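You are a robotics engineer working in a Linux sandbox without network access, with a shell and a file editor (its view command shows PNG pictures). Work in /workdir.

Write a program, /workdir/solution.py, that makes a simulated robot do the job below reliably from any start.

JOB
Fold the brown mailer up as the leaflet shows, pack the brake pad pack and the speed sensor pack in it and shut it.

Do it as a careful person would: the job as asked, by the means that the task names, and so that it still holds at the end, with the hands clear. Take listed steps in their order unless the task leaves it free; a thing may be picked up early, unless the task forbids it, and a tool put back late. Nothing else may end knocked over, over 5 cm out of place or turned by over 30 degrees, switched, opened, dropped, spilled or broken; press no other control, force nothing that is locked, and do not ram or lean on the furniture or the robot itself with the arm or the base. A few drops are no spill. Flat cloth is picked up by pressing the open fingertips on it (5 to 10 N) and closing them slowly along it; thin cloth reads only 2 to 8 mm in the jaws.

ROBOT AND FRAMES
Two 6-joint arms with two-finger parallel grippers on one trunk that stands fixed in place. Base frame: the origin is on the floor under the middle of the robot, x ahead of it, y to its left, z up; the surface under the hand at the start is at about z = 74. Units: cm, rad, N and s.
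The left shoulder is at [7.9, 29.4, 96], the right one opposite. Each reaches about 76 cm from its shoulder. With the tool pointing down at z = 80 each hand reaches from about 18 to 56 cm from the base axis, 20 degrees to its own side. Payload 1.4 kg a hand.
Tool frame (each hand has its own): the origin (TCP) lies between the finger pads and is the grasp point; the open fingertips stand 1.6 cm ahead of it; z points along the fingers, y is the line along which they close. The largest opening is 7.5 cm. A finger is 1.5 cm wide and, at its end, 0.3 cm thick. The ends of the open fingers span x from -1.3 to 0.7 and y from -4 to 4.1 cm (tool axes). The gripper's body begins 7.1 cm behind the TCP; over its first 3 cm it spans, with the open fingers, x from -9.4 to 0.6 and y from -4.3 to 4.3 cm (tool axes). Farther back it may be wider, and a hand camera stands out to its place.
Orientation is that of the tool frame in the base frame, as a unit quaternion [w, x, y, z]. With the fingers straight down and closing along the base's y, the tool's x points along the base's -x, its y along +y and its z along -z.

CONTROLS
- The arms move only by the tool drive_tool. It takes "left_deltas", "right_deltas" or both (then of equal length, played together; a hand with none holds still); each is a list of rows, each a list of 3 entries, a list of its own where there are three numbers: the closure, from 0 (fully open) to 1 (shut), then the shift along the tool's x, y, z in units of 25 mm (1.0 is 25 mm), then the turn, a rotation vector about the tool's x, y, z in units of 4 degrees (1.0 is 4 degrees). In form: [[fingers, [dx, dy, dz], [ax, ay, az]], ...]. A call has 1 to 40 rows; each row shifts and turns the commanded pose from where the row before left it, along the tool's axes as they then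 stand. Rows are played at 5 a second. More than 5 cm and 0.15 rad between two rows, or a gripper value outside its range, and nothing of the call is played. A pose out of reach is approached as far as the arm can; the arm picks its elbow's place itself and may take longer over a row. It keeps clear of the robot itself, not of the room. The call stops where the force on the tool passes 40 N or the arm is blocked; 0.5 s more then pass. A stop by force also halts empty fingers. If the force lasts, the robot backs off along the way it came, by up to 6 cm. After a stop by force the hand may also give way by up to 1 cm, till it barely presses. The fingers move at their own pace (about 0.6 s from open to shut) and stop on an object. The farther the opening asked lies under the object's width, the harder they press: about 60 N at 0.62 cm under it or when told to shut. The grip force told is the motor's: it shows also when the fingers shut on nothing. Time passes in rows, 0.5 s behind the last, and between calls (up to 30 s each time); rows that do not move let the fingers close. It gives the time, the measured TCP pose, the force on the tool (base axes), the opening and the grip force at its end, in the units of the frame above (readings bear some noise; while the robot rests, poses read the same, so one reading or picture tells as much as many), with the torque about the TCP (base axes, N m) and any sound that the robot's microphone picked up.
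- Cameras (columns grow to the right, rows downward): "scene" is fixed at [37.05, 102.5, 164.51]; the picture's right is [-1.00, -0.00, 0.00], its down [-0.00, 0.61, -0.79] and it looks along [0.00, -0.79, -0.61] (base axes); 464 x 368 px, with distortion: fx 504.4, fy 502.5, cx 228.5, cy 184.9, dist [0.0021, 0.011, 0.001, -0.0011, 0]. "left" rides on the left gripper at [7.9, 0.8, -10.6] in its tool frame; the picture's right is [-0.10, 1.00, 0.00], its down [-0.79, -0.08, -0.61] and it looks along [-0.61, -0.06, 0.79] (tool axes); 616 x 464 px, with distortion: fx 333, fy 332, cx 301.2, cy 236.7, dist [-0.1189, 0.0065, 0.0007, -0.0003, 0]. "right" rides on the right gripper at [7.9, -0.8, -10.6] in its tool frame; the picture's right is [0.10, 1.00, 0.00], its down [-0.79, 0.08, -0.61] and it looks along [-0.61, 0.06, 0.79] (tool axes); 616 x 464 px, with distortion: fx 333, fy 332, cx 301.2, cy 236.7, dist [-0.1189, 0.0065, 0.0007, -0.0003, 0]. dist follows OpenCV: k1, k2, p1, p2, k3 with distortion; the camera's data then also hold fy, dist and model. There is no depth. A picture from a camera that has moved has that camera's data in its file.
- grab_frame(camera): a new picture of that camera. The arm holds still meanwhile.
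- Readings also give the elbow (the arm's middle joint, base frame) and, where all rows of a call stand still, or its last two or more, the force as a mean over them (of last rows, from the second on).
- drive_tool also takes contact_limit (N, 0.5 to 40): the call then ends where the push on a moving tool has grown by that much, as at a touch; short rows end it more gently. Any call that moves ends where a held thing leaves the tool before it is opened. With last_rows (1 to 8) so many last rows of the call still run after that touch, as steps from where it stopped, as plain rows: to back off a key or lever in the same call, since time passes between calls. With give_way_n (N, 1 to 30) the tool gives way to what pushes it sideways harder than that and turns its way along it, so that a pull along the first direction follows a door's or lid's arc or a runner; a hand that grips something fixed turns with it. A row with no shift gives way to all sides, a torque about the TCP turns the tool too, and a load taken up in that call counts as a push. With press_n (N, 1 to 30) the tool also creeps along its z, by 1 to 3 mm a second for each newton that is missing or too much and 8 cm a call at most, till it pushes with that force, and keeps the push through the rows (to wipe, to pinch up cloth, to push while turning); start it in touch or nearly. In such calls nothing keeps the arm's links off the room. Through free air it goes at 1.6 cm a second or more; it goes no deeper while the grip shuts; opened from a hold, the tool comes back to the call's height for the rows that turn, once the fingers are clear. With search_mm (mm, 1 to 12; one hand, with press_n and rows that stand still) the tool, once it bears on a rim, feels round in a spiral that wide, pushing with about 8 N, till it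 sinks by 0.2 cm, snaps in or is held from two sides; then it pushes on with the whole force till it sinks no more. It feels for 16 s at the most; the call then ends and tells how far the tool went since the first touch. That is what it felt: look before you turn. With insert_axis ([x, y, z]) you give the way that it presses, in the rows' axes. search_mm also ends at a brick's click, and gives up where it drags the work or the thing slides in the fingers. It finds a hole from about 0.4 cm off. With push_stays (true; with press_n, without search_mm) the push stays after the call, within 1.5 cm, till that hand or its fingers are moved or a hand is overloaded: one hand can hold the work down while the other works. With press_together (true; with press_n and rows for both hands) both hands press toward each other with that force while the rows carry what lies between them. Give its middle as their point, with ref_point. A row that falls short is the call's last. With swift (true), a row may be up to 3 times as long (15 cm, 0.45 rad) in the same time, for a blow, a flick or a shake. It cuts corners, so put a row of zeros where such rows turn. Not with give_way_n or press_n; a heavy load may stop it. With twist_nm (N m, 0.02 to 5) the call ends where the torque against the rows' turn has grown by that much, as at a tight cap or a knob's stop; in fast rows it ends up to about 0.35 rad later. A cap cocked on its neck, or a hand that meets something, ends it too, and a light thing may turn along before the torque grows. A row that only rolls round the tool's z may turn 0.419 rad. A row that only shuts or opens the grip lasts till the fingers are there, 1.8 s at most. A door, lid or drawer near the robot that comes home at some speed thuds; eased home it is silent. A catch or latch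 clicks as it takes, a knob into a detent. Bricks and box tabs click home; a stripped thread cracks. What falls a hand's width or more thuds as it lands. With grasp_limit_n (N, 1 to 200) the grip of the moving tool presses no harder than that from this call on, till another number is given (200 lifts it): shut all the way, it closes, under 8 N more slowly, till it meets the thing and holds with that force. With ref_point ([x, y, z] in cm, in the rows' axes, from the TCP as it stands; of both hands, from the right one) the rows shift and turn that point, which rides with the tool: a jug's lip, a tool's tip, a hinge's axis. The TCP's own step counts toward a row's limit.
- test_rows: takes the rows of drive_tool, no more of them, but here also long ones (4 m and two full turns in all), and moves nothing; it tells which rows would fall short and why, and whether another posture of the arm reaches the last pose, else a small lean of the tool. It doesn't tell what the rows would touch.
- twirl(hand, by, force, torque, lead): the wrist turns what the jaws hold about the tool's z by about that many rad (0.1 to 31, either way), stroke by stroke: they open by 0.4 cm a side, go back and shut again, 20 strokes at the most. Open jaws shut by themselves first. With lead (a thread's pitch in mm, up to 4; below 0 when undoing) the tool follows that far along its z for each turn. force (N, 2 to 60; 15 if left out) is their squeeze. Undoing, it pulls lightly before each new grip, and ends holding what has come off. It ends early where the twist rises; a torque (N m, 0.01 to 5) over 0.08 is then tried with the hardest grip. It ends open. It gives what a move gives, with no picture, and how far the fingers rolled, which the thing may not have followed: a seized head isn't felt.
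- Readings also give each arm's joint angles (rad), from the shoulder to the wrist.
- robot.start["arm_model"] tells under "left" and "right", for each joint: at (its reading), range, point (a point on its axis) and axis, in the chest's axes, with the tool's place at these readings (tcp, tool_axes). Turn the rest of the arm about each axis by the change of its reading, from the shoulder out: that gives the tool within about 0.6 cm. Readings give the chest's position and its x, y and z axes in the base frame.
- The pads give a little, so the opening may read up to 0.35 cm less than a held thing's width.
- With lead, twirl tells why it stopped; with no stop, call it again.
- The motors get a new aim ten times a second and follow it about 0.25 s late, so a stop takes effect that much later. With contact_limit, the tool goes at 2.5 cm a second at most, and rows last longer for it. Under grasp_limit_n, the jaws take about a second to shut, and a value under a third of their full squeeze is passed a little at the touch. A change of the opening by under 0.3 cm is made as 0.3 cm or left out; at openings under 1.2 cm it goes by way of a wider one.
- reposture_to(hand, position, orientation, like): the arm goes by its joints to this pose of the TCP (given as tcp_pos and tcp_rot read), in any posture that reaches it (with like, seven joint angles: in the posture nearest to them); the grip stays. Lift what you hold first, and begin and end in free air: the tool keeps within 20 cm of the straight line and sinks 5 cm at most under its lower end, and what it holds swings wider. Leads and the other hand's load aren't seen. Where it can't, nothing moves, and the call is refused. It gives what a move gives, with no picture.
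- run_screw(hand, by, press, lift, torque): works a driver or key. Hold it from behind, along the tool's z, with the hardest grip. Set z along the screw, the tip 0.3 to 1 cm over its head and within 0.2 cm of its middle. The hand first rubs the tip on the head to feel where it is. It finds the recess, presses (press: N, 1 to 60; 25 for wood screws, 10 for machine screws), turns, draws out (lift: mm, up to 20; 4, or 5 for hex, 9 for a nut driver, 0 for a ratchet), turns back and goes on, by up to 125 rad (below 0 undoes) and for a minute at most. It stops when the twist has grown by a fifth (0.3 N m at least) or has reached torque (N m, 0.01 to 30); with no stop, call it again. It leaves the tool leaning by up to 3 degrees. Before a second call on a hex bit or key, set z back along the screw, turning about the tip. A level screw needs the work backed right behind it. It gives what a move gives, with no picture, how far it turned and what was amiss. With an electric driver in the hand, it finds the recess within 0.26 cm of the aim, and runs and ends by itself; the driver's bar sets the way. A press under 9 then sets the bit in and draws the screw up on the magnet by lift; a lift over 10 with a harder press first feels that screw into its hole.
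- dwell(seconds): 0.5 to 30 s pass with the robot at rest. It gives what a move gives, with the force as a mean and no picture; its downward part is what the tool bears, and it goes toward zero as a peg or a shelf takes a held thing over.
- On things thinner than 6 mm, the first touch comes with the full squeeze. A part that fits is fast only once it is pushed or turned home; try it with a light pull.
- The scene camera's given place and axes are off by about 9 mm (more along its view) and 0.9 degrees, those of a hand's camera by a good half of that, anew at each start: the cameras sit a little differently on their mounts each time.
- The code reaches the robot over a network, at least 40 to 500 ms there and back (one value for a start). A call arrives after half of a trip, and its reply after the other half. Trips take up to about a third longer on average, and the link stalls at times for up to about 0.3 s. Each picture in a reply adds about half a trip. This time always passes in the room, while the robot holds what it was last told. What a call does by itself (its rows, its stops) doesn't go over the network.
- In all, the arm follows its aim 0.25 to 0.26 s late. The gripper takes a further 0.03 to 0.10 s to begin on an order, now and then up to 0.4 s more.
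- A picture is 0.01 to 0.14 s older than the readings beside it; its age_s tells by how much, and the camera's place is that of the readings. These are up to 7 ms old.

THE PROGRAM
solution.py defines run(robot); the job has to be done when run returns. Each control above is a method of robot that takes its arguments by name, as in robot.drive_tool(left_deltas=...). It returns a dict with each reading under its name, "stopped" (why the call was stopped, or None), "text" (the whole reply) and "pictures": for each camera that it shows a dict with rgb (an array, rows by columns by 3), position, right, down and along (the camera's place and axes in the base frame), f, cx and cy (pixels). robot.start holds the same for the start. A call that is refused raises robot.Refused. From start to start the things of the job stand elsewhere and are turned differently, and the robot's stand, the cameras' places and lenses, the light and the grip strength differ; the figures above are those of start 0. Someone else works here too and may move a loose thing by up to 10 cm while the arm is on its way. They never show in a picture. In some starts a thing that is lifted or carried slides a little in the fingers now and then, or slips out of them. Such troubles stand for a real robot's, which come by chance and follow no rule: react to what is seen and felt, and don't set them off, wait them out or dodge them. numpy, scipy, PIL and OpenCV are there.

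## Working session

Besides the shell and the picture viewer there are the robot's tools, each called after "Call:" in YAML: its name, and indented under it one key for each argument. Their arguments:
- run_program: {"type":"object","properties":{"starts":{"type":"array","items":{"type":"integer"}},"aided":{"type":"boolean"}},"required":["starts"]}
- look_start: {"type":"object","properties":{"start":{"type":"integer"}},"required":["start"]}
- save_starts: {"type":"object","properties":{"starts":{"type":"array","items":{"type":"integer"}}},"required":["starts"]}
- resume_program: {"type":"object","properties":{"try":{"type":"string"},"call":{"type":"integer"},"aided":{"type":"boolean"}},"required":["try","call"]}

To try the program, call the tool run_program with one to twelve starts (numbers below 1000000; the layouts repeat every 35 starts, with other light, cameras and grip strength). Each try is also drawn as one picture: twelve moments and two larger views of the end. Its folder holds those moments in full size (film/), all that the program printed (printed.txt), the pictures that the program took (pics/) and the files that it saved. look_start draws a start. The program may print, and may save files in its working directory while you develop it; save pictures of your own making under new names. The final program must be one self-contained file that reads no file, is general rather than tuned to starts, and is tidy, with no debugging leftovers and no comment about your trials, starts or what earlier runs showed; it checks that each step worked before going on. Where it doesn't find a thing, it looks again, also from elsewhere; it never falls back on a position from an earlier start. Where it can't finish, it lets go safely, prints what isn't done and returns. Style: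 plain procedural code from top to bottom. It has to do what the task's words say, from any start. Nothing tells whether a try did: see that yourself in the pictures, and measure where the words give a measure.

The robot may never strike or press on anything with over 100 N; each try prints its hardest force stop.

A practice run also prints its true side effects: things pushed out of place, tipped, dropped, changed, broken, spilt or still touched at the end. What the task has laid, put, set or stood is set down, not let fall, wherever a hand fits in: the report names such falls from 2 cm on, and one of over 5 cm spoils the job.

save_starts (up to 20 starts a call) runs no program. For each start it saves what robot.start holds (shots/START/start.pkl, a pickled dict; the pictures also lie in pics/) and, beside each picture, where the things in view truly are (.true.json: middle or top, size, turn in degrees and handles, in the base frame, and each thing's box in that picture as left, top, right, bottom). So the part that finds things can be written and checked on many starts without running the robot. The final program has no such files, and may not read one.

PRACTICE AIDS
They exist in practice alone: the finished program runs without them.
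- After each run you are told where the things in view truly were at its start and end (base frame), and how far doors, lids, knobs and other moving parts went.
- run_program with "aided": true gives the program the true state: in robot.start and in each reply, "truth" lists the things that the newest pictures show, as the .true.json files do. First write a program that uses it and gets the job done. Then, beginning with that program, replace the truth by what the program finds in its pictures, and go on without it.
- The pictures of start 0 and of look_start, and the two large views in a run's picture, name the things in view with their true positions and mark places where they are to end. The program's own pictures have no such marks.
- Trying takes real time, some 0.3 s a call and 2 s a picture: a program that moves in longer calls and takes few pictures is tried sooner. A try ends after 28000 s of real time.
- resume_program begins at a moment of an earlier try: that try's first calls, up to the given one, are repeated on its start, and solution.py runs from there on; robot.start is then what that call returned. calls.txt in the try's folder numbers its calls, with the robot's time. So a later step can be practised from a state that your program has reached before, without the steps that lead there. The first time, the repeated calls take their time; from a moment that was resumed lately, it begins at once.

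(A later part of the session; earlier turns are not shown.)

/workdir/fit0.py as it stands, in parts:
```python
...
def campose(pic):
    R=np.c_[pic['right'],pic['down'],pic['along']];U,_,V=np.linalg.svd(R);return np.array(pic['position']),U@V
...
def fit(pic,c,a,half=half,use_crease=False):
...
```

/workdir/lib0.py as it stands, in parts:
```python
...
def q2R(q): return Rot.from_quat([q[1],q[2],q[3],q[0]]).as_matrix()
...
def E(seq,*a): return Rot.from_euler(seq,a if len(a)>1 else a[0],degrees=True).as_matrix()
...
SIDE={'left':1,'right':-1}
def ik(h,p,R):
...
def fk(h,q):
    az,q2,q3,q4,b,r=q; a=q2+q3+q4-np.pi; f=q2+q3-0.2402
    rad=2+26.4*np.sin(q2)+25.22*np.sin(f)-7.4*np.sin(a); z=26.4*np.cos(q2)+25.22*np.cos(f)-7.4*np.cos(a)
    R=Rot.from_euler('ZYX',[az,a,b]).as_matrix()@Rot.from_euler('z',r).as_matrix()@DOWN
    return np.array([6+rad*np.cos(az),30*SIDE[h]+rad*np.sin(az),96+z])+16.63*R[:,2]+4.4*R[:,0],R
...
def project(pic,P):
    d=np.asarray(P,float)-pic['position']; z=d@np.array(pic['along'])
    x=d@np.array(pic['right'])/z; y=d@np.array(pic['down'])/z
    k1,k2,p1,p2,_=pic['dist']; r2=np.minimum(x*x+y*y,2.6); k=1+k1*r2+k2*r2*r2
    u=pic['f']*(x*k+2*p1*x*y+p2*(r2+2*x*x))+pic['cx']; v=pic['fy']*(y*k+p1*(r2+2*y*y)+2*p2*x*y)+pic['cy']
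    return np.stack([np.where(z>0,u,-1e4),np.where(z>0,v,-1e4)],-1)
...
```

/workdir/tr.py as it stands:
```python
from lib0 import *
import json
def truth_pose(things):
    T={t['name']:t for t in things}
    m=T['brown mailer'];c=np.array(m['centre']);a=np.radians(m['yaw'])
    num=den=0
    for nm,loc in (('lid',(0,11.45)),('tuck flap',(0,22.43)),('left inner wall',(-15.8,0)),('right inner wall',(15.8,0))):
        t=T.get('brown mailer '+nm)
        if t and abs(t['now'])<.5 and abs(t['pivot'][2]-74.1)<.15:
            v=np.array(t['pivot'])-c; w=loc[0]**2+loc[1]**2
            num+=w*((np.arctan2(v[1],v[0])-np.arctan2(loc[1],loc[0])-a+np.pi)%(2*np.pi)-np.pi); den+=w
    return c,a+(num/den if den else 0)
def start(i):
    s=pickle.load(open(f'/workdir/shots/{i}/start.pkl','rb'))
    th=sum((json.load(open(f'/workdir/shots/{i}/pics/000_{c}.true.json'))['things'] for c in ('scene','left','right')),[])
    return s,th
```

View /workdir/v/a.png

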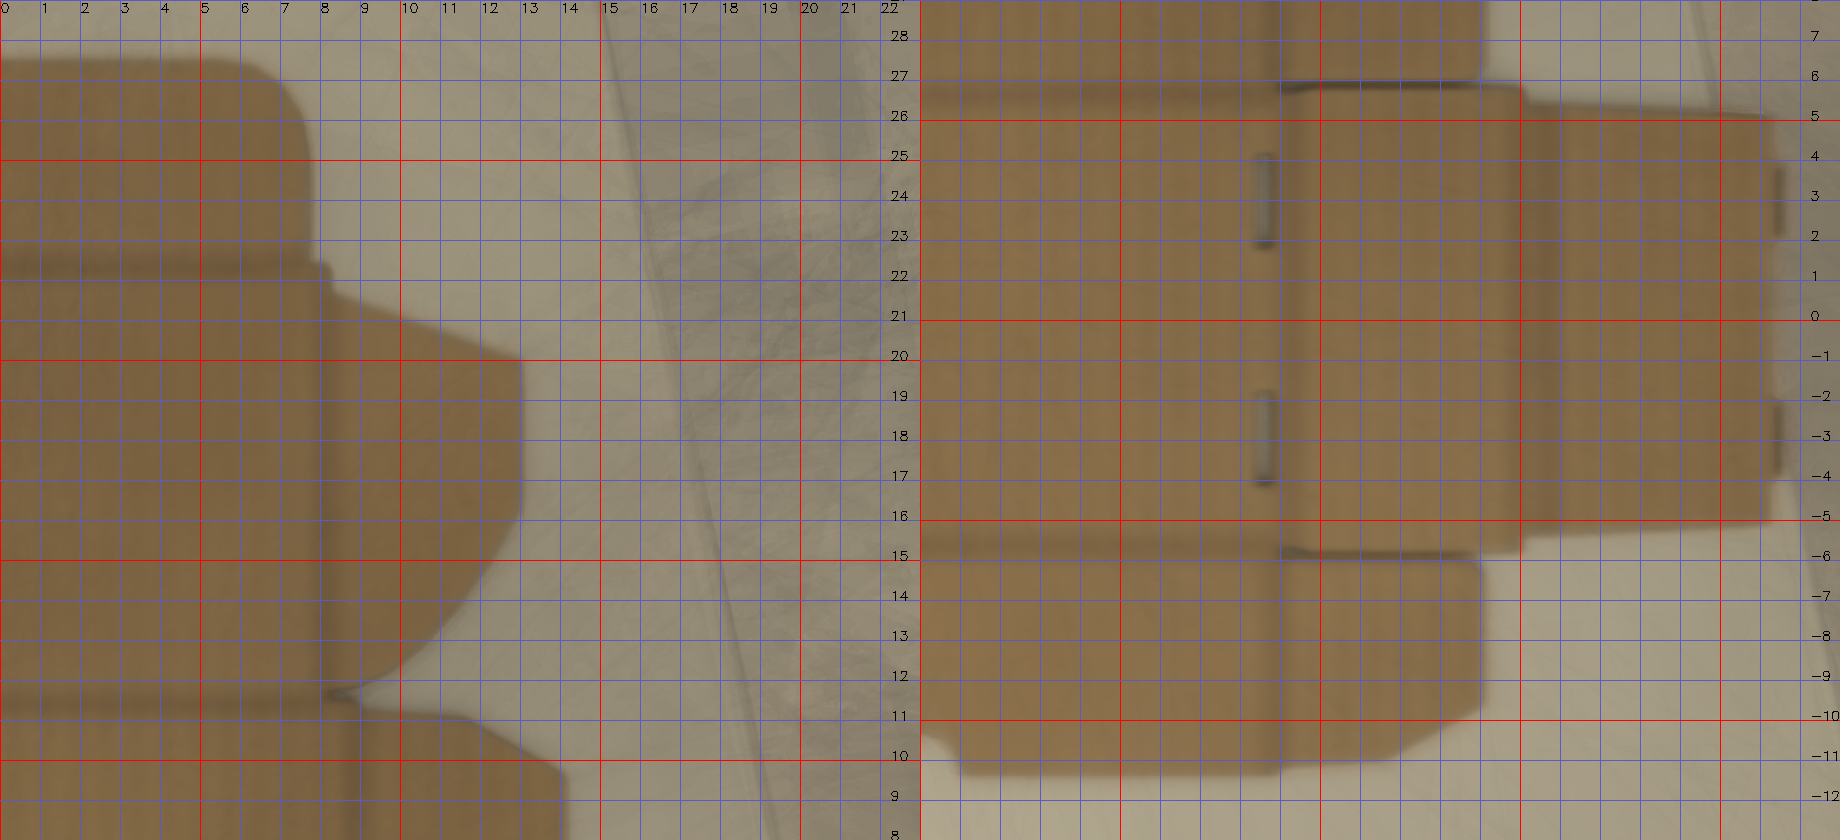

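```bash
cd /workdir; cat > err0.py <<'EOF'
from fit0 import *
half=[(1.0,-11.37),(9,-11.37),(9.0,-11.2),(11.6,-11.05),(14.1,-9.65),(14.1,-6.1),(15.1,-5.8),(15.12,-5.42),(21.3,-5.1),(21.3,-4),(21.3,-3),(21.3,-2),(21.3,2),(21.3,3),(21.3,4),(21.3,5.1),(15.12,5.42),(15.1,5.8),(14.1,6.1),(14.1,9.65),(11.6,11.05),(9,11.2),(9.2,11.9),(10.2,12.55),(11.3,13.7),(12.3,15.05),(13,16.3),(13,20.05),(8.2,21.7),(7.75,22.43),(7.75,25.2),(7.4,26.4),(6.6,27.25),(5.6,27.5),(0,27.5)]
out={}
for d in ('runs/007_start0','runs/007_start10'):
    cc,a=truth_pose(start(int(d.split('start')[1]))[1])
    cm={id(st):c for h,c,st in []}
    D=pickle.load(open(d+'/data.pkl','rb'));cmd={st['t']:c for h,c,st in D}
    for c,st,r in pickle.load(open(d+'/log.pkl','rb')):
        pic=r['pictures'][c];f=fit(pic,cc,a,half)
        if f is None or f['n']<70: continue
        p,R=campose(pic);pt=np.array(st[c+'_tcp_pos']);Rt=q2R(st[c+'_tcp_rot'])
        dR=f['R']@R.T;dp=f['p']+dR@(pt-p)-pt
        q=ik(c,pt,Rt)[0];qc=ik(c,*cmd[st['t']])[0]
        sd=np.sqrt(np.diag(np.linalg.inv(f['H'])))
        qt=ik(c,pt+dp,dR@Rt)[0]
        out.setdefault((d,c),[]).append(dict(q=q,qc=qc,p=p,R=R,pt=pt,Rt=Rt,fp=f['p'],fR=f['R'],H=f['H'],B=E('z',np.degrees(a))))
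        if d.endswith('t0') and c=='left': print(f['n'],'%.2f'%f['rms'],'dp',dp,'dR',np.degrees(Rot.from_matrix(dR).as_rotvec()),'dq',((qt-q)*1000).round().astype(int),((qc-q)*1000).round().astype(int))
pickle.dump(out,open('err0.pkl','wb'))
EOF
python3 err0.py
```

```text
192 0.15 dp [ 0.06  0.83 -0.35] dR [ 2.48 -0.54 -1.3 ] dq [  6   6  -8  25  30 -49] [  8 -28  15 -44 -27 -27]
186 0.16 dp [ 0.44  0.89 -0.26] dR [ 2.21 -1.44 -0.96] dq [ 12   5  -9  15  25 -53] [ -7  17 -21  25 -16 -14]
165 0.19 dp [-0.33  0.5   0.03] dR [ 2.   -0.61 -2.86] dq [-10  -5   1  15  28 -43] [ -6  22 -16  26  18  36]
160 0.22 dp [-0.37  0.51 -0.05] dR [ 2.34 -0.4  -2.39] dq [-12   0  -2  21  32 -31] [ -9 -30   6  16  12  10]
130 0.13 dp [-0.16  0.42  0.31] dR [ 1.58 -0.47 -2.45] dq [-11  -6  -2  16  29 -29] [  0  21  17  21  15 -25]
123 0.13 dp [0.14 0.68 0.38] dR [ 1.69 -0.46 -2.73] dq [ -3  -6  -4  18  36 -38] [ -9  20  -1  28 -15  16]
125 0.16 dp [ 0.37  0.95 -0.73] dR [ 1.97 -1.94 -2.04] dq [  4   5   5  12  40 -54] [  7   0 -17 -26 -28 -35]
120 0.18 dp [ 0.73  0.99 -0.71] dR [ 1.38 -2.29 -1.99] dq [ 13   7   1  10  36 -63] [ -7  13  10  26 -17   8]
179 0.28 dp [0.85 0.12 0.18] dR [ 0.61 -0.87 -2.33] dq [  1  15 -31   7  20 -41] [  6  24 -24  30  24 -34]
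178 0.27 dp [0.75 0.52 0.21] dR [ 1.33 -0.36 -2.57] dq [  5  16 -31  18  27 -49] [ -7 -12 -28 -17  -9  -8]
177 0.19 dp [ 0.57  1.16 -0.23] dR [ 2.34 -1.38 -2.38] dq [ 14   8  -9  21  37 -65] [ -3 -34  18 -39 -25  22]
180 0.19 dp [ 0.39  0.9  -0.32] dR [ 2.2  -1.57 -2.24] dq [  7   5  -4  13  32 -60] [ 10 -29  -9 -20 -19   8]
133 0.15 dp [ 0.48  0.86 -0.06] dR [ 1.81 -1.47 -2.37] dq [  3  -6  11   0  36 -48] [ -6  36 -40  40  20  18]
113 0.14 dp [ 0.41  0.94 -0.22] dR [ 2.32 -1.4  -2.43] dq [  1  -2  11   4  43 -47] [ -4 -29 -50   7  -3  20]
124 0.19 dp [-0.89  0.85 -0.51] dR [ 1.51 -1.24 -2.91] dq [  4 -27  52 -18  24 -62] [  3 -34  17 -27 -27  27]
121 0.18 dp [-0.73  0.89 -0.41] dR [ 1.42 -1.2  -2.25] dq [  7 -26  45 -14  22 -54] [-10   0  -3  17  14 -13]
104 0.18 dp [-0.62  0.98 -0.71] dR [ 2.93 -0.48 -0.94] dq [  0 -11  28   8  34 -41] [ -5 -38  17 -47  17 -19]
103 0.19 dp [-0.56  0.74 -0.6 ] dR [ 2.78 -1.4  -1.39] dq [ -5 -15  33  -8  33 -49] [  6  -3  19 -25   2   9]
183 0.28 dp [0.83 0.67 0.18] dR [ 1.33 -0.85 -2.15] dq [ 12  10 -19   8  27 -50] [ -4 -33 -14  30  18 -37]
185 0.29 dp [0.77 0.65 0.22] dR [ 1.74 -0.89 -2.88] dq [  5  12 -22  13  33 -56] [  6 -34  10  20 -16 -18]
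153 0.16 dp [0.23 1.09 0.24] dR [ 2.46 -0.28 -2.48] dq [ 11  -4  -6  27  25 -62] [ -3  18  16 -47  20  24]
132 0.12 dp [0.37 0.79 0.3 ] dR [ 2.2  -0.66 -2.22] dq [  6  -3  -8  18  27 -53] [  5  26   5 -20  10 -17]
192 0.19 dp [ 0.18  0.95 -0.29] dR [ 2.58 -1.39 -2.48] dq [  6   2  -4  13  36 -64] [ 13 -16  15  22 -36  15]
189 0.17 dp [ 0.16  0.89 -0.3 ] dR [ 2.01 -1.3  -2.1 ] dq [ 10   2  -3  14  27 -61] [  8  12 -11  19  -2 -24]
181 0.16 dp [-0.37  0.96 -0.29] dR [ 2.42 -1.14 -2.72] dq [ -4 -11  14  15  32 -52] [ -3  17 -18 -26  20  30]
179 0.17 dp [-0.23  0.96 -0.47] dR [ 2.68 -1.45 -2.23] dq [ -6  -6  14  12  39 -45] [ -7 -30 -12 -10 -15  11]
115 0.17 dp [1.01 0.4  0.05] dR [ 1.66 -2.1  -1.59] dq [  8  12 -18  11  33 -49] [ -4  22 -18  22 -17 -28]
103 0.15 dp [ 1.01  0.27 -0.05] dR [ 1.61 -1.88 -2.07] dq [  8  20 -27  20  29 -55] [  2 -10   9  24   9 -18]
```

```bash
cd /workdir; cat > err1.py <<'EOF'
from fit0 import *
from scipy.optimize import least_squares
out=pickle.load(open('err0.pkl','rb'))
def lever(h,q):
    az,q2,q3,q4,b,r=q;a=q2+q3+q4-np.pi;f=q2+q3-.2402
    p,R=fk(h,q);u=np.array([np.cos(az),np.sin(az),0])
    l4=-7.4*np.sin(a)+7*(R[:,2]@u)*.8
    l3=25.2*np.sin(f);l2=26.4*np.sin(q2)
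    t4=l4*1.0; t3=t4+l3*2.0; t2=t3+l2*3.5
    t5=7*np.sin(b)*np.cos(a)
    return np.array([0,t2/100,t3/50,t4/10,t5/7,0])
for key,D in out.items():
    h=key[1]
    def model(x,d,opt):
        q=d['q']+x[:6]+x[12:18]*lever(h,d['q'])
        if 'b' in opt: q=q+x[18:24]*np.clip((d['qc']-d['q'])/np.array([.006,.02,.015,.02,.02,.02]),-1,1)
        if 's' in opt: q=q+x[24:30]*(d['q']-[0,.7,1.5,.9,0,0])
        p,R=fk(h,q)
        pc=d['Rt'].T@(d['p']-d['pt'])+x[6:9];Rc=Rot.from_rotvec(x[9:12]).as_matrix()@d['Rt'].T@d['R']
        sh=np.array([6,30*SIDE[h],92.]);Rb=Rot.from_rotvec(x[33:36]).as_matrix() if 'w' in opt else np.eye(3)
        return sh+Rb@(p+R@pc-sh)+(x[30:33] if 'w' in opt else 0),Rb@R@Rc
    def errs(x,opt):
        e=[]
        for d in D:
            p,R=model(x,d,opt);dR=d['fR']@R.T
            e.append(np.r_[d['fp']+dR@(d['pt']-d['p'])-p-(d['pt']-d['p']),Rot.from_matrix(dR).as_rotvec()])
        return np.array(e)
    for opt in ('','b','bs','bw'):
        sg=np.r_[[.04]*6,[.4]*3,[.012]*3,[.02]*6,[.01]*6,[.02]*6,[.5]*3,[.01]*3]
        f=least_squares(lambda x:np.r_[(errs(x,opt)/[.12,.12,.12,.006,.006,.006]).ravel(),x/sg],np.zeros(36))
        e=errs(f.x,opt);x=f.x
        print(key,opt,len(D),'res',e[:,:3].std(0),np.degrees(e[:,3:].std(0)))
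        if opt in ('b','bw'): print('    off',(x[:6]*1e3).round(),'cam',x[6:9],np.degrees(x[9:12]),'sag',(x[12:18]*1e3).round(),'bl',(x[18:24]*1e3).round(),x[30:33],np.degrees(x[33:36]))
EOF
python3 err1.py
```

```text
('runs/007_start0', 'left')  28 res [0.15 0.14 0.1 ] [0.35 0.29 0.31]
('runs/007_start0', 'left') b 28 res [0.12 0.09 0.08] [0.31 0.24 0.2 ]
    off [ -7.  11. -23.   2.  30. -43.] cam [ 0.15  0.47 -0.37] [-0.26 -0.16 -0.05] sag [-0.  0. 19.  9.  4.  0.] bl [-3. -1.  0. -4. -4. -5.] [0. 0. 0.] [0. 0. 0.]
('runs/007_start0', 'left') bs 28 res [0.08 0.08 0.08] [0.32 0.22 0.2 ]
('runs/007_start0', 'left') bw 28 res [0.12 0.08 0.05] [0.21 0.24 0.18]
    off [ -3.  18. -15.   4.  23. -45.] cam [ 0.15  0.5  -0.35] [-0.22 -0.13 -0.06] sag [-0.  4. 13. 12. -6. -0.] bl [-3. -2.  0. -4. -4. -5.] [ 0.11 -0.17 -0.12] [-0.19 -0.98 -0.01]
('runs/007_start0', 'right')  28 res [0.14 0.16 0.09] [0.53 0.3  0.43]
('runs/007_start0', 'right') b 28 res [0.11 0.13 0.09] [0.4  0.22 0.25]
    off [ 18. -20.  14. -41. -38. -38.] cam [ 0.34 -0.32  0.35] [-0.72 -0.19  0.39] sag [-0.  6. 12.  1. -4. -0.] bl [-3. -1. -1. -5. -4. -8.] [0. 0. 0.] [0. 0. 0.]
('runs/007_start0', 'right') bs 28 res [0.1  0.1  0.08] [0.4  0.24 0.24]
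('runs/007_start0', 'right') bw 28 res [0.11 0.08 0.09] [0.34 0.2  0.24]
    off [  5.  -9.  -4. -31. -31. -29.] cam [ 0.28 -0.35  0.46] [-0.73 -0.12  0.36] sag [ 0.  6.  8. 12. -2. -0.] bl [-3. -1. -0. -5. -3. -7.] [-0.6   0.06 -0.14] [-0.   -0.38  0.02]
('runs/007_start10', 'left')  28 res [0.11 0.17 0.15] [0.2  0.24 0.33]
('runs/007_start10', 'left') b 28 res [0.08 0.14 0.14] [0.15 0.18 0.28]
    off [-11. -34.  26. -43.  22.  40.] cam [ 0.12 -0.17 -0.77] [-0.04 -0.34 -0.08] sag [ 0. 16.  4.  9. -6.  0.] bl [-3. -2. -1. -2. -3. -3.] [0. 0. 0.] [0. 0. 0.]
('runs/007_start10', 'left') bs 28 res [0.08 0.11 0.13] [0.16 0.19 0.25]
('runs/007_start10', 'left') bw 28 res [0.06 0.12 0.07] [0.19 0.16 0.19]
    off [ -6. -14.  11. -29.   9.  41.] cam [ 0.07 -0.16 -0.86] [-0.   -0.22 -0.09] sag [ 0. 11. -6. 11. -4. -0.] bl [-4. -1. -1. -2. -3. -3.] [-0.27  0.2  -0.38] [ 0.32 -0.9  -0.02]
('runs/007_start10', 'right')  28 res [0.09 0.12 0.07] [0.27 0.15 0.31]
('runs/007_start10', 'right') b 28 res [0.06 0.09 0.05] [0.21 0.13 0.22]
    off [-10.  -8. -10. -14.  16. -12.] cam [ 0.34  0.66 -0.63] [-0.38 -0.19 -0.38] sag [-0.  6. 21.  7. -6. -0.] bl [-4. -2. -0. -2. -3. -4.] [0. 0. 0.] [0. 0. 0.]
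('runs/007_start10', 'right') bs 28 res [0.06 0.08 0.05] [0.2  0.12 0.22]
('runs/007_start10', 'right') bw 28 res [0.06 0.09 0.05] [0.21 0.13 0.18]
    off [ -8. -13.   2.  -9.  21. -15.] cam [ 0.33  0.66 -0.61] [-0.38 -0.16 -0.37] sag [ 0. 11.  9.  9. -8.  0.] bl [-4. -2. -0. -2. -3. -4.] [ 0.16 -0.05 -0.19] [-0.09 -0.5  -0.03]
```

```bash
cd /workdir; cat > tips0.py <<'EOF'
from tr import *
ims=[]
def toolcam(pic,st,h):
    pt=np.array(st[h+'_tcp_pos']);Rt=q2R(st[h+'_tcp_rot']);d=dict(pic)
    d['position']=Rt.T@(pic['position']-pt)
    for k in ('right','down','along'): d[k]=Rt.T@pic[k]
    return d
if __name__=='__main__':
  for h in SIDE:
    row=[]
    for i in range(6):
        s,_=start(i);cam=toolcam(s['pictures'][h],s,h)
        if i<2: print(h,cam['position'],np.round(cam['right'],3).tolist(),np.round(cam['along'],3).tolist())
        for y in (-3.75,3.75):
            uv=project(cam,[[.6,y,1.6],[-.6,y,1.6],[.6,y,0],[.6,y+.3*np.sign(y),1.6]]);c=uv[0].round().astype(int)
            im=cv2.resize(cam['rgb'][c[1]-20:c[1]+40,c[0]-18:c[0]+18],None,fx=4,fy=4,interpolation=cv2.INTER_CUBIC)
            im=(255*(im/255.)**.6).astype(np.uint8)
            for u in uv: cv2.circle(im,tuple(((u-c+[18.5,20.5])*4).astype(int).tolist()),2,(255,0,0),-1)
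            row.append(im)
    ims.append(np.hstack(row))
  cv2.imwrite('v/a.png',np.vstack(ims)[...,::-1])
  # joint stiffness
  D=pickle.load(open('runs/007_start0/data.pkl','rb'));A=[];Bq=[]
  for h,c,st in D:
    q=ik(h,st[h+'_tcp_pos'],q2R(st[h+'_tcp_rot']))[0];qc=ik(h,*c)[0];p,R=fk(h,q);J=np.zeros((6,6))
    for k in range(6):
        p2,R2=fk(h,q+np.eye(6)[k]*1e-5);J[:,k]=np.r_[(p2-p)/100,Rot.from_matrix(R2@R.T).as_rotvec()]/1e-5
    A.append(qc-q);Bq.append(-J.T@np.r_[st[h+'_wrist_force'],st[h+'_ft_torque']])
  A=np.array(A);Bq=np.array(Bq)
  for k in range(6): print(k,np.polyfit(A[:,k],Bq[:,k],1),np.corrcoef(A[:,k],Bq[:,k])[0,1])
EOF
python3 tips0.py
```

```text
left [  7.94   0.69 -10.61] [-0.096, 0.995, -0.003] [-0.609, -0.056, 0.791]
left [  7.92   0.78 -10.59] [-0.096, 0.995, -0.002] [-0.609, -0.058, 0.791]
right [  8.1   -0.76 -10.68] [0.097, 0.995, -0.001] [-0.61, 0.06, 0.79]
right [  7.9   -0.87 -10.68] [0.098, 0.995, -0.0] [-0.609, 0.06, 0.791]
0 [30.23 -0.14] 0.2727933293194255
1 [ 2.05 -0.34] 0.04766979444460033
2 [98.08  0.06] 0.8392361460694915
3 [-17.06  -0.17] -0.26314299501614374
4 [ 4.94 -0.04] 0.2982549311085855
5 [ 5.42 -0.01] 0.47881242665319784
```

View /workdir/v/a.png

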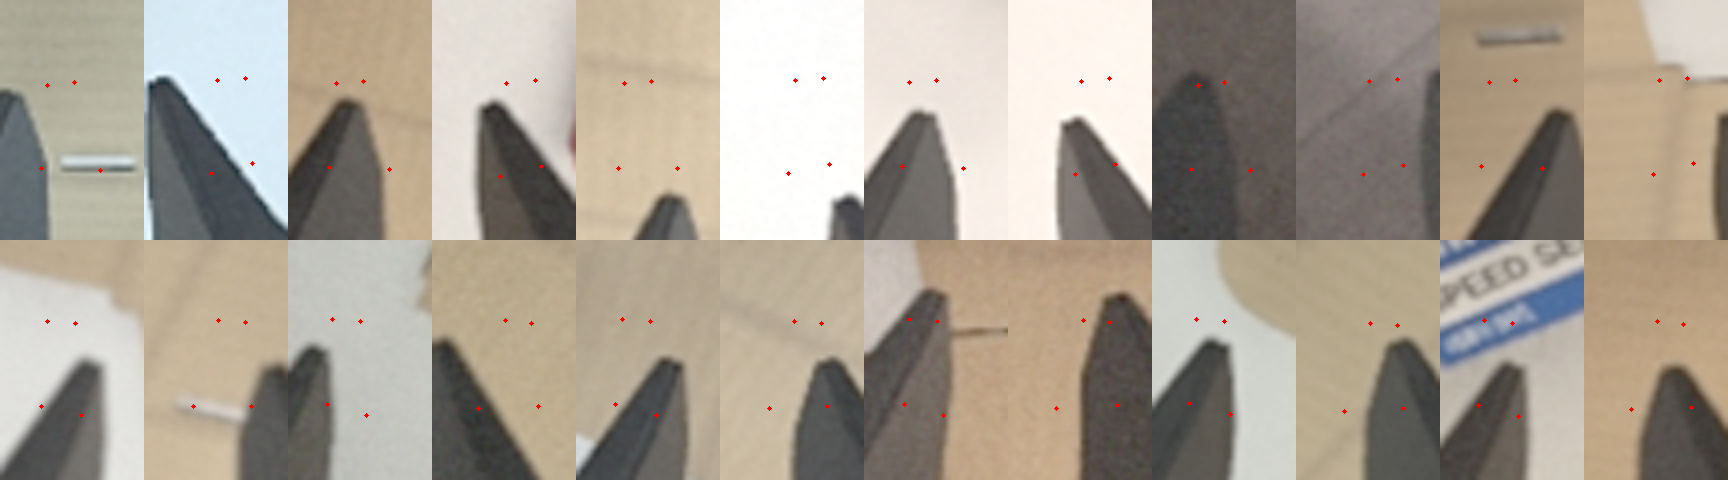

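```bash
cd /workdir; cat > tips1.py <<'EOF'
from tips0 import *
def apex(gray,uv):
    u,v=int(uv[0]),int(uv[1]);w=gray[v-40:v+60,u-45:u+45]
    bg=np.percentile(w,75);fg=np.percentile(w,5)
    if bg-fg<45: return None
    k=4;m=cv2.resize(w,None,fx=k,fy=k,interpolation=cv2.INTER_LINEAR)<(fg+.45*(bg-fg))
    m=cv2.morphologyEx(m.astype(np.uint8),cv2.MORPH_OPEN,np.ones((9,9),np.uint8))
    n,lab,stats,_=cv2.connectedComponentsWithStats(m)
    j=1+stats[1:,4].argmax();ys,xs=np.nonzero(lab==j)
    if ys.min()<4: return None
    s=ys<ys.min()+2.5*k
    return np.array([u-45+(xs[s].mean()+.5)/k-.5,v-40+(ys.min())/k-.5])
if __name__=='__main__':
  from scipy.optimize import least_squares
  for h in SIDE:
    X=[]
    for i in range(20):
        s,_=start(i);cam=toolcam(s['pictures'][h],s,h);g=cam['rgb'].astype(np.float32).mean(2)
        A=[apex(g,project(cam,[.4,y,1.3])) for y in (-3.9,3.9)]
        if any(a is None for a in A): continue
        f=least_squares(lambda x:(project(cam,[[x[0],x[1]-3.9,x[2]],[x[0],x[1]+3.9,x[2]]])-A).ravel(),[0,0,1.])
        X.append(np.r_[f.x,np.abs(f.fun).max()])
        if i==0: print(h,A,X[-1])
    X=np.array(X);X=X[X[:,3]<3];print(h,len(X),X.mean(0),X.std(0))
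EOF
python3 tips1.py
```

```text
left [array([198.36, 208.  ]), array([375.05, 190.75])] [ 0.52 -0.69  1.81  1.1 ]
left 15 [0.53 0.09 1.51 0.57] [0.45 0.42 0.73 0.42]
right [array([217.28, 202.75]), array([400.79, 218.75])] [0.51 0.39 0.98 0.52]
right 19 [ 0.36 -0.12  1.8   0.49] [0.53 0.33 0.9  0.34]
```

```bash
cd /workdir; mkdir -p src; cat > src/a_arm.py <<'EOF'
import cv2
import numpy as np
from scipy.optimize import least_squares
from scipy.spatial.transform import Rotation

TABLE = 74.0
HANDS = ("left", "right")
SIDE = {"left": 1, "right": -1}
OTHER = {"left": "right", "right": "left"}
DOWN = np.diag([-1.0, 1.0, -1.0])
TIP = 1.6
JAW = 7.5
BACKLASH = np.array([3.2, 1.5, 0.5, 3.3, 3.3, 4.5]) * 1e-3
DRAG_UP = np.array([6.0, 23.0, 13.0, 22.0, 19.0, 19.0]) * 1e-3
DRAG_DOWN = np.array([6.0, 29.0, 20.0, 24.0, 20.0, 19.0]) * 1e-3
# An arm's errors: joint offsets, camera shift and turn, sag of four joints, shoulder shift and turn.
ERROR_MEAN = np.r_[np.zeros(12), 0.008, 0.009, 0.011, -0.005, np.zeros(6)]
ERROR_SPREAD = np.r_[0.012, 0.02, 0.02, 0.035, 0.035, 0.04, [0.5] * 3, [0.008] * 3, [0.006] * 4, [0.25] * 3, [0.006] * 3]

S = {}


class GiveUp(Exception):
    pass


# ---------------------------------------------------------------- geometry

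def turn(axis, degrees):
    return Rotation.from_euler(axis, degrees, degrees=True).as_matrix()


def spin(vector):
    return cv2.Rodrigues(np.asarray(vector, float))[0]


def unspin(R):
    return Rotation.from_matrix(R).as_rotvec()


def unit(v):
    v = np.asarray(v, float)
    return v / np.linalg.norm(v)


def frame(z, x):
    z = unit(z)
    x = unit(np.asarray(x, float) - z * np.dot(x, z))
    return np.c_[x, np.cross(z, x), z]


def wrap(degrees):
    return (degrees + 180.0) % 360.0 - 180.0


# ---------------------------------------------------------------- the arms

def forward(hand, q):
    """The TCP's pose at the given joint angles, as the robot reckons it."""
    pitch, fore = q[1] + q[2] + q[3] - np.pi, q[1] + q[2] - 0.2402
    out = 2 + 26.4 * np.sin(q[1]) + 25.22 * np.sin(fore) - 7.4 * np.sin(pitch)
    up = 26.4 * np.cos(q[1]) + 25.22 * np.cos(fore) - 7.4 * np.cos(pitch)
    R = spin([0, 0, q[0]]) @ spin([0, pitch, 0]) @ spin([q[4], 0, 0]) @ spin([0, 0, q[5]]) @ DOWN
    wrist = np.array([6 + out * np.cos(q[0]), 30 * SIDE[hand] + out * np.sin(q[0]), 96 + up])
    return wrist + 16.63 * R[:, 2] + 4.4 * R[:, 0], R


def inverse(hand, p, R):
    """The joint angles for a pose, and the room that is left to the nearest limit (below 0: out of reach)."""
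    w = p - 16.63 * R[:, 2] - 4.4 * R[:, 0] - [6, 30 * SIDE[hand], 96]
    yaw = np.arctan2(w[1], w[0])
    M = spin([0, 0, -yaw]) @ R @ DOWN
    pitch, lean, roll = np.arctan2(M[0, 2], M[2, 2]), -np.arcsin(np.clip(M[1, 2], -1, 1)), np.arctan2(M[1, 0], M[1, 1])
    out, up = np.hypot(w[0], w[1]) - 2 + 7.4 * np.sin(pitch), w[2] + 7.4 * np.cos(pitch)
    span = np.hypot(out, up)
    bend = np.arccos(np.clip((span ** 2 - 26.4 ** 2 - 25.22 ** 2) / (2 * 26.4 * 25.22), -1, 1))
    shoulder = np.arctan2(out, up) - np.arctan2(25.22 * np.sin(bend), 26.4 + 25.22 * np.cos(bend))
    elbow = bend + 0.2402
    q = np.array([yaw, shoulder, elbow, pitch - shoulder - elbow + np.pi, lean, roll])
    return q, min((51.62 - span) / 10, 1.536 - abs(q[3]), 1.536 - abs(lean), 2.06 - abs(roll), 3.05 - elbow)


def deflection(q, errors):
    """How far the links stand from what the motors read: offsets, and sag under their own weight."""
    pitch = q[1] + q[2] + q[3] - np.pi
    wrist = -np.sin(pitch) * (7.4 + 5.6 * np.cos(q[4]))
    elbow = wrist + 50.4 * np.sin(q[1] + q[2] - 0.2402)
    shoulder = elbow + 92.4 * np.sin(q[1])
    load = np.array([shoulder / 100, elbow / 50, wrist / 10, np.sin(q[4]) * np.cos(pitch)])
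    return errors[:6] + np.r_[0, errors[12:16] * load, 0]


def true_pose(hand, q, lag=0.0, errors=None):
    errors = S[hand]["errors"] if errors is None else errors
    p, R = forward(hand, q + deflection(q, errors) - BACKLASH * lag)
    foot, lean = np.array([6, 30 * SIDE[hand], 92.0]), spin(errors[19:22])
    return foot + lean @ (p - foot) + errors[16:19], lean @ R


def joints_for(hand, p, R):
    """The motor angles that truly bring the TCP to a pose, and the room left to the limits."""
    errors = S[hand]["errors"]
    foot, lean = np.array([6, 30 * SIDE[hand], 92.0]), spin(errors[19:22])
    q, room = inverse(hand, foot + lean.T @ (p - errors[16:19] - foot), lean.T @ R)
    q = q - deflection(q - deflection(q, errors), errors)
    return q, min(room, 1.536 - abs(q[3]), 1.536 - abs(q[4]), 2.06 - abs(q[5]))


def jacobian(hand, q):
    p, R = forward(hand, q)
    moved = [forward(hand, q + 1e-5 * e) for e in np.eye(6)]
    return np.array([np.r_[a - p, unspin(B @ R.T)] for a, B in moved]).T / 1e-5


def take_readings(reply):
    S["reply"] = reply
    for hand in HANDS:
        arm, j, side = S[hand], reply[hand + "_joint angles"], SIDE[hand]
        arm["q"] = np.array([-side * j[0], j[1], j[3], j[4], side * (j[5] - np.pi / 2), side * j[6]])
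        arm["opening"] = reply[hand + "_opening"]
        arm.setdefault("aim", arm["q"].copy())
        pull = arm["aim"] - arm["q"]
        arm["lag"] = np.clip(pull / np.where(pull > 0, DRAG_UP, DRAG_DOWN), -1, 1)


def set_up(robot):
    S.clear()
    S["robot"] = robot
    for hand in HANDS:
        S[hand] = {"errors": ERROR_MEAN.copy(), "grip": 1 - robot.start[hand + "_opening"] / JAW}
    take_readings(robot.start)


def pose_of(hand):
    return true_pose(hand, S[hand]["q"], S[hand]["lag"])


def tip_of(hand):
    p, R = pose_of(hand)
    return p + TIP * R[:, 2]


def play(aims, **options):
    """Plays, for each hand named, a list of (motor aim, closure). Says whether all of it was played."""
    count = max(len(steps) for steps in aims.values())
    steps = {hand: [(S[hand]["aim"], None)] + list(s) + [s[-1]] * (count - len(s)) for hand, s in aims.items()}
    rows, ends = {hand: [] for hand in aims}, {hand: [] for hand in aims}
    for k in range(count):
        parts = 1
        for hand, s in steps.items():
            (p0, R0), (p1, R1) = forward(hand, s[k][0]), forward(hand, s[k + 1][0])
            parts = max(parts, int(max(np.linalg.norm(p1 - p0) / 4.6, np.linalg.norm(unspin(R0.T @ R1)) / 0.14)) + 1)
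        for hand, s in steps.items():
            between = np.linspace(s[k][0], s[k + 1][0], parts + 1)
            for q0, q1 in zip(between[:-1], between[1:]):
                (p0, R0), (p1, R1) = forward(hand, q0), forward(hand, q1)
                rows[hand].append([float(s[k + 1][1]), (R0.T @ (p1 - p0) / 2.5).tolist(),
                                   (np.degrees(unspin(R0.T @ R1)) / 4).tolist()])
                ends[hand].append(q1)
    total = len(next(iter(rows.values())))
    for first in range(0, total, 40):
        last = min(first + 40, total) - 1
        reply = S["robot"].drive_tool(**{hand + "_deltas": rows[hand][first:last + 1] for hand in rows}, **options)
        for hand in rows:
            S[hand]["aim"], S[hand]["grip"] = ends[hand][last], rows[hand][last][0]
        take_readings(reply)
        if reply["stopped"] or "out of reach" in reply["text"]:
            print("STOP", reply["stopped"], [l for l in reply["text"].split("\n") if "reach" in l])
            for hand in rows:
                S[hand]["aim"] = S[hand]["q"].copy()
            return False
    return True


def against_friction(hand, route):
    """Motor aims that lead each joint by its friction, so that it follows the route."""
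    arm = S[hand]
    lag, before, aims = arm["lag"], arm["q"], []
    for q in route:
        lag = np.clip(lag + (q - before) / 0.003, -1, 1)
        before = q
        aims.append(within_limits(q + lag * (np.where(lag > 0, DRAG_UP, DRAG_DOWN) + BACKLASH)))
    return aims


def within_limits(q):
    return np.clip(q, [-2.5, -1.5, 0.27, -1.53, -1.53, -2.05], [2.5, 2.05, 3.04, 1.53, 1.53, 2.05])


def route_through(hand, poses, step, straight=True):
    """Motor angles along fingertip poses, about step cm apart; straight, or by the joints."""
    route, p0, R0 = [], tip_of(hand), pose_of(hand)[1]
    for p1, R1 in poses:
        swing = unspin(R0.T @ R1)
        if straight:
            n = int(max(np.linalg.norm(p1 - p0) / step, np.linalg.norm(swing) / min(0.13, 0.08 * step))) + 1
            way = [(p0 + (p1 - p0) * t, R0 @ spin(swing * t)) for t in np.arange(1, n + 1) / n]
            found = [joints_for(hand, p - TIP * R[:, 2], R) for p, R in way]
        else:
            q0 = route[-1] if route else S[hand]["q"]
            q1, room = joints_for(hand, p1 - TIP * R1[:, 2], R1)
            n = int(max(np.linalg.norm(p1 - p0) / step, np.linalg.norm(swing) / 0.13, np.abs(q1 - q0).max() / 0.13)) + 1
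            found = [(q0 + (q1 - q0) * t, room) for t in np.arange(1, n + 1) / n]
        if min(room for _, room in found) < -0.01:
            raise GiveUp("a pose is out of the %s arm's reach" % hand)
        route += [q for q, _ in found]
        p0, R0 = p1, R1
    return route


def move(hand, poses, step=3.0, opening=None, straight=True, exact=0.0):
    """Moves the fingertips through poses; with exact, corrects till they are that near the last."""
    grip = S[hand]["grip"] if opening is None else 1 - opening / JAW
    route = route_through(hand, poses, step, straight)
    done = play({hand: [(aim, grip) for aim in against_friction(hand, route)]})
    if done and exact:
        settle(hand, poses[-1], exact)
    return done


def settle(hand, pose, within, tries=4):
    arm = S[hand]
    goal = joints_for(hand, pose[0] - TIP * pose[1][:, 2], pose[1])[0]
    for _ in range(tries):
        if np.linalg.norm(tip_of(hand) - pose[0]) < within:
            break
        miss = goal - (arm["q"] - BACKLASH * arm["lag"])
        drag = np.where(miss > 0, DRAG_UP, -DRAG_DOWN)
        onward = (arm["aim"] - arm["q"]) / drag > 0.4
        aim = np.where(onward, arm["aim"] + miss, arm["q"] + miss + 0.8 * drag)
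        aim = np.where(np.abs(miss) > [0.0012, 0.0015, 0.0015, 0.003, 0.004, 0.01], aim, arm["aim"])
        play({hand: [(within_limits(aim), arm["grip"])]})


def jaws(hand, opening, rows=2, **options):
    play({hand: [(S[hand]["aim"], 1 - opening / JAW)] * rows}, **options)
EOF
cat > src/b_cam.py <<'EOF'


# ---------------------------------------------------------------- cameras

def project(view, points):
    d = (np.asarray(points, float) - view["p"]) @ view["R"]
    depth = np.maximum(d[..., 2], 1e-3)
    x, y = d[..., 0] / depth, d[..., 1] / depth
    k1, k2, p1, p2 = view["dist"][:4]
    r2 = np.minimum(x * x + y * y, 2.6)
    k = 1 + k1 * r2 + k2 * r2 * r2
    u = view["f"] * (x * k + 2 * p1 * x * y + p2 * (r2 + 2 * x * x)) + view["cx"]
    v = view["fy"] * (y * k + p1 * (r2 + 2 * y * y) + 2 * p2 * x * y) + view["cy"]
    return np.clip(np.stack([u, v], -1), -1e4, 1e4)


def sample(image, uv, outside=np.nan):
    uv = np.asarray(uv, np.float32)
    return cv2.remap(image, uv[..., 0], uv[..., 1], cv2.INTER_LINEAR, borderValue=(outside,) * 4)


def mount(hand, errors):
    """The hand camera's place and axes in the tool frame."""
    along = unit([-0.609, -0.059 * SIDE[hand], 0.791])
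    R = frame(along, [-0.097 * SIDE[hand], 0.995, 0.0])
    return np.array([7.9, 0.8 * SIDE[hand], -10.6]) + errors[6:9], spin(errors[9:12]) @ R


def camera_pose(view, errors=None):
    hand = view["camera"]
    errors = S[hand]["errors"] if errors is None else errors
    p, R = true_pose(hand, view["q"], view["lag"], errors)
    at, axes = mount(hand, errors)
    return p + R @ at, R @ axes


def look(camera):
    picture = S["robot"].grab_frame(camera=camera)["pictures"][camera]
    view = {"camera": camera, "rgb": np.asarray(picture["rgb"]), "f": picture["f"], "fy": picture.get("fy", picture["f"]),
            "cx": picture["cx"], "cy": picture["cy"], "dist": picture.get("dist", [0.0] * 5)}
    if camera in HANDS:
        view.update(q=S[camera]["q"].copy(), lag=S[camera]["lag"].copy(), opening=S[camera]["opening"])
        view["p"], view["R"] = camera_pose(view)
    else:
        view["p"], view["R"] = np.array(picture["position"], float), frame(picture["along"], picture["right"])
    return view
EOF
cat > src/c_calib.py <<'EOF'


# ---------------------------------------------------------------- the flat blank as a gauge for the arms

# Half of the blank's outline, in the mailer's frame: x along the front wall, y toward the lid.
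OUTLINE = [(1.0, -11.37), (9, -11.37), (9, -11.2), (11.6, -11.05), (14.1, -9.65), (14.1, -6.1), (15.1, -5.8), (15.12, -5.42),
           (21.3, -5.1), (21.3, -4), (21.3, -3), (21.3, -2), (21.3, 2), (21.3, 3), (21.3, 4), (21.3, 5.1), (15.12, 5.42),
           (15.1, 5.8), (14.1, 6.1), (14.1, 9.65), (11.6, 11.05), (9, 11.2), (9.2, 11.9), (10.2, 12.55), (11.3, 13.7),
           (12.3, 15.05), (13, 16.3), (13, 20.05), (8.2, 21.7), (7.75, 22.43), (7.75, 25.2), (7.4, 26.4), (6.6, 27.25),
           (5.6, 27.5), (0, 27.5)]


def outline_points():
    points, normals = [], []
    for side in (1, -1):
        corners = np.array(OUTLINE) * [side, 1]
        for a, b in zip(corners[:-1], corners[1:]):
            length, along = np.linalg.norm(b - a), unit(b - a)
            if length > 1.4:
                for t in np.linspace(0.4, length - 0.4, int(length / 0.5)):
                    points.append(np.r_[a + along * t, 0.3])
                    normals.append(side * np.array([along[1], -along[0], 0]))
    return np.array(points), np.array(normals)


def box_frame(box):
    return np.array([box[0], box[1], TABLE]), turn("z", box[2])


def camera_over_blank(view, box, reach):
    """The camera's pose in the flat blank's frame, from the outline in its picture, with its weight; or None."""
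    origin, B = box_frame(box)
    p0, R0 = B.T @ (view["p"] - origin), B.T @ view["R"]
    image = np.log(cv2.GaussianBlur(view["rgb"].astype(np.float32), (0, 0), 0.7) + 8)
    light, warmth = image.mean(2), image[..., 0] - image[..., 2]
    dark = np.percentile(light, 80) - 0.9
    points, normals = outline_points()
    x, prior = np.zeros(6), np.diag(np.r_[[1 / 2.0 ** 2] * 3, [1 / 0.07 ** 2] * 3])

    def seen(x, where):
        return project(dict(view, p=p0 + x[:3], R=spin(x[3:]) @ R0), where)

    for span in [s for s in (40, 25, 14, 8, 5, 4, 4) if s <= reach]:
        uv = seen(x, points)
        along = seen(x, points + 0.05 * np.cross([0, 0, 1], normals)) - uv
        across = np.c_[along[:, 1], -along[:, 0]] / (np.linalg.norm(along, axis=1)[:, None] + 1e-9)
        across *= np.sign(((seen(x, points + 0.05 * normals) - uv) * across).sum(1))[:, None]
        steps = np.arange(-span - 1.5, span + 1.6, 0.5)
        grid = uv[:, None] + steps[None, :, None] * across[:, None]
        warm, bright = sample(warmth, grid), sample(light, grid)
        drop = np.nan_to_num(warm[:, :-6] - warm[:, 6:]) * (bright[:, 6:] > dark)
        good = drop.max(1) > 0.18
        if good.sum() < 25:
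            return None
        weight = np.maximum(drop - 0.6 * drop.max(1)[:, None], 0)
        weight *= np.abs(np.arange(drop.shape[1]) - drop.argmax(1)[:, None]) < 6
        found = (uv + ((weight * steps[3:-3]).sum(1) / (weight.sum(1) + 1e-9))[:, None] * across)[good]
        edge = points.copy()
        edge[((p0 + x[:3] - points) * normals).sum(1) > 0, 2] = 0.1

        def misses(x):
            return ((seen(x, edge[good]) - found) * across[good]).sum(1)

        for _ in range(3):
            miss, scale = misses(x), max(span / 6, 0.6)
            J = np.stack([(misses(x + 1e-4 * e) - miss) / 1e-4 for e in np.eye(6)], 1)
            w = 1 / (scale ** 2 + miss ** 2) / 4
            information = J.T @ (J * w[:, None]) + prior
            x = x - np.linalg.solve(information, J.T @ (w * miss) + prior @ x)
    fitting = (np.abs(misses(x)) < 1.2).sum()
    if fitting < max(45, 0.6 * good.sum()):
        return None
    return {"p": p0 + x[:3], "R": spin(x[3:]) @ R0, "spread": np.linalg.inv(information), "count": fitting}


FINGER_ENDS = np.array([[0.45, -3.9, TIP], [0.45, 3.9, TIP]])


def finger_ends(hand, views):
    """Where the open fingers end in the hand's pictures, in which only they stay dark throughout."""
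    gray = np.percentile([v["rgb"].mean(2) for v in views], 70, axis=0).astype(np.float32)
    at, axes = mount(hand, ERROR_MEAN)
    ends = []
    for u, v in project(dict(views[0], p=at, R=axes), FINGER_ENDS).astype(int):
        patch = cv2.resize(gray[v - 55:v + 75, u - 55:u + 55], None, fx=4, fy=4)
        ground, finger = np.percentile(patch, [70, 4])
        mask = cv2.morphologyEx((patch < finger + 0.45 * (ground - finger)).astype(np.uint8), cv2.MORPH_OPEN, np.ones((9, 9)))
        _, labels, stats, _ = cv2.connectedComponentsWithStats(mask)
        rows, columns = np.nonzero(labels == 1 + stats[1:, 4].argmax())
        ends.append([u - 55.5 + (columns[rows < rows.min() + 10].mean() + 0.5) / 4, v - 55.5 + rows.min() / 4])
    return np.array(ends)


def calibrate(sights, ends, box):
    """Fits both arms' errors and the blank's pose to the camera poses seen; gives the pose."""
    size = len(ERROR_MEAN)
    for view, seen in sights:
        hand = view["camera"]
        p, R = forward(hand, view["q"])
        J = jacobian(hand, view["q"])
        J[:3] += np.cross(J[3:].T, R @ mount(hand, ERROR_MEAN)[0]).T
        J = np.kron(np.eye(2), turn("z", -box[2])) @ J
        noise = J @ np.diag((0.0008 + 0.6 * BACKLASH) ** 2) @ J.T + np.diag([0.03 ** 2] * 3 + [0.001 ** 2] * 3)
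        seen["weight"] = np.linalg.inv(np.linalg.cholesky(seen["spread"] + noise))

    def misses(x):
        origin, B = box_frame(x[:3])
        errors = dict(zip(HANDS, x[3:].reshape(2, size)))
        out = [(errors[hand] - ERROR_MEAN) / ERROR_SPREAD for hand in HANDS]
        for view, seen in sights:
            p, R = camera_pose(view, errors[view["camera"]])
            out.append(seen["weight"] @ np.r_[B.T @ (p - origin) - seen["p"], cv2.Rodrigues(B.T @ R @ seen["R"].T)[0].ravel()])
        for hand, (view, uv) in ends.items():
            at, axes = mount(hand, errors[hand])
            out.append((project(dict(view, p=at, R=axes), FINGER_ENDS) - uv).ravel() / 0.5)
        return np.concatenate(out)

    start = np.r_[box, S["left"]["errors"], S["right"]["errors"]]
    fit = least_squares(misses, start, x_scale=np.r_[1, 1, 1, ERROR_SPREAD, ERROR_SPREAD], loss="soft_l1", f_scale=2.5, max_nfev=12)
    for hand, errors in zip(HANDS, fit.x[3:].reshape(2, size)):
        S[hand]["errors"] = errors
    S["fit"] = fit
    return fit.x[:3]
EOF
cat > cal_off.py <<'EOF'
import pickle,sys,time
exec(open('src/a_arm.py').read()+open('src/b_cam.py').read()+open('src/c_calib.py').read())
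import tr
np.set_printoptions(precision=2,suppress=True,linewidth=200)
for n in (0,10):
    d='runs/007_start%d'%n
    c,a=tr.truth_pose(tr.start(n)[1]);box=np.array([c[0],c[1],np.degrees(a)])
    cmd={st['t']:c for h,c,st in pickle.load(open(d+'/data.pkl','rb'))}
    class Rb:
        start=tr.start(n)[0]
        def grab_frame(s,camera): return s.r
    rb=Rb();set_up(rb);sights=[];ends={}
    for h in HANDS:
        rb.r=rb.start;v=look(h);ends[h]=(v,finger_ends(h,[v]))
    for h,st,r in pickle.load(open(d+'/log.pkl','rb')):
        S[h]['aim']=inverse(h,*cmd[st['t']])[0];take_readings(st);rb.r=r;v=look(h)
        s=camera_over_blank(v,box,40)
        if s: sights.append((v,s))
    for sub in (sights[::6],sights[1::4],sights):
        for h in HANDS: S[h]['errors']=ERROR_MEAN.copy()
        t=time.time();b=calibrate(sub,ends,box);print(len(sub),box,b,time.time()-t,S['fit'].fun[44:].std(),S['fit'].fun[-8:])
        for h in HANDS:
            e=[]
            for v,s in sights:
                if v['camera']!=h: continue
                o,B=box_frame(b);p,R=camera_pose(v);t=mount(h,S[h]['errors']);t=t[1].T@([0,0,TIP]-t[0])
                e.append(B.T@(p+R@t-o)-s['p']-s['R']@t)
            print('  ',h,np.mean(e,0),np.std(e,0))
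    for h in HANDS: print(h,(S[h]['errors']/ERROR_SPREAD))
    pickle.dump((b,{h:S[h]['errors'] for h in HANDS}),open('cal%d.pkl'%n,'wb'))
EOF
python3 cal_off.py
```

```text
10 [ 40.3    8.5  168.38] [ 40.89   8.94 169.13] 0.6906704902648926 1.1356427484856906 [ 0.38 -0.33 -0.02  0.72  0.27  0.95 -0.4  -0.27]
   left [-0.   -0.04  0.02] [0.12 0.16 0.09]
   right [ 0.04  0.08 -0.06] [0.14 0.15 0.13]
14 [ 40.3    8.5  168.38] [ 40.73   8.96 168.95] 0.7970478534698486 0.7417495209932893 [ 0.82 -0.39 -0.26  0.46  0.05  0.68 -0.59 -0.41]
   left [-0.    0.02  0.02] [0.12 0.15 0.07]
   right [ 0.01 -0.02 -0.04] [0.14 0.15 0.12]
56 [ 40.3    8.5  168.38] [ 40.55   8.99 169.05] 3.3090615272521973 0.9181648267877077 [ 3.93  0.18 -1.39  1.03  0.82  1.08 -2.77  0.39]
   left [-0.02  0.    0.  ] [0.11 0.09 0.06]
   right [-0.01 -0.   -0.04] [0.13 0.12 0.11]
left [ 0.57  0.67 -0.94  0.33  0.66 -0.85  0.26  1.31 -0.74 -0.52 -0.4   1.42  0.71  2.53  1.48 -0.32  0.53 -0.73 -1.17 -0.42 -2.78  0.28]
right [ 1.03 -0.79 -0.5  -0.76 -0.81 -1.09  0.49 -1.07  0.94 -1.18 -0.52 -1.39  1.75  2.14  1.07 -0.19 -0.53  0.73 -1.09  0.01 -1.09  0.48]
10 [ 35.9   -4.   -81.73] [ 36.45  -3.96 -81.9 ] 0.7319755554199219 1.0641077642806789 [ 0.12 -0.08  0.34  0.49 -0.42 -0.8   0.81 -2.02]
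   left [-0.01  0.07  0.01] [0.2  0.08 0.11]
   right [-0.09 -0.04  0.01] [0.2 0.1 0.1]
14 [ 35.9   -4.   -81.73] [ 36.44  -4.02 -81.77] 0.884462833404541 0.7488847037983359 [ 0.75 -0.14 -0.34  0.39  0.86  0.55 -0.53 -0.86]
   left [ 0.04 -0.05  0.  ] [0.18 0.11 0.08]
   right [ 0.02 -0.05 -0.03] [0.16 0.08 0.08]
56 [ 35.9   -4.   -81.73] [ 36.37  -4.13 -81.92] 3.5881032943725586 0.8058816236805316 [ 1.68 -0.06 -1.41  0.62  1.97  1.34 -1.35  0.07]
   left [ 0.03 -0.04 -0.02] [0.15 0.1  0.07]
   right [-0.02 -0.02 -0.01] [0.13 0.07 0.04]
left [-0.42 -0.15 -0.59 -0.8   0.36  1.01 -0.1  -0.14 -1.45  0.21 -0.28  0.36  1.24  1.87  1.63 -0.89 -0.47  0.17 -0.84  0.59 -2.59 -0.2 ]
right [-0.99 -0.5  -0.47 -0.07  0.65 -0.22  0.49  1.48 -1.32 -0.93 -0.19 -0.53  1.68  1.74  1.31 -0.37  0.47 -0.17 -1.16 -0.57 -1.42 -0.47]
```

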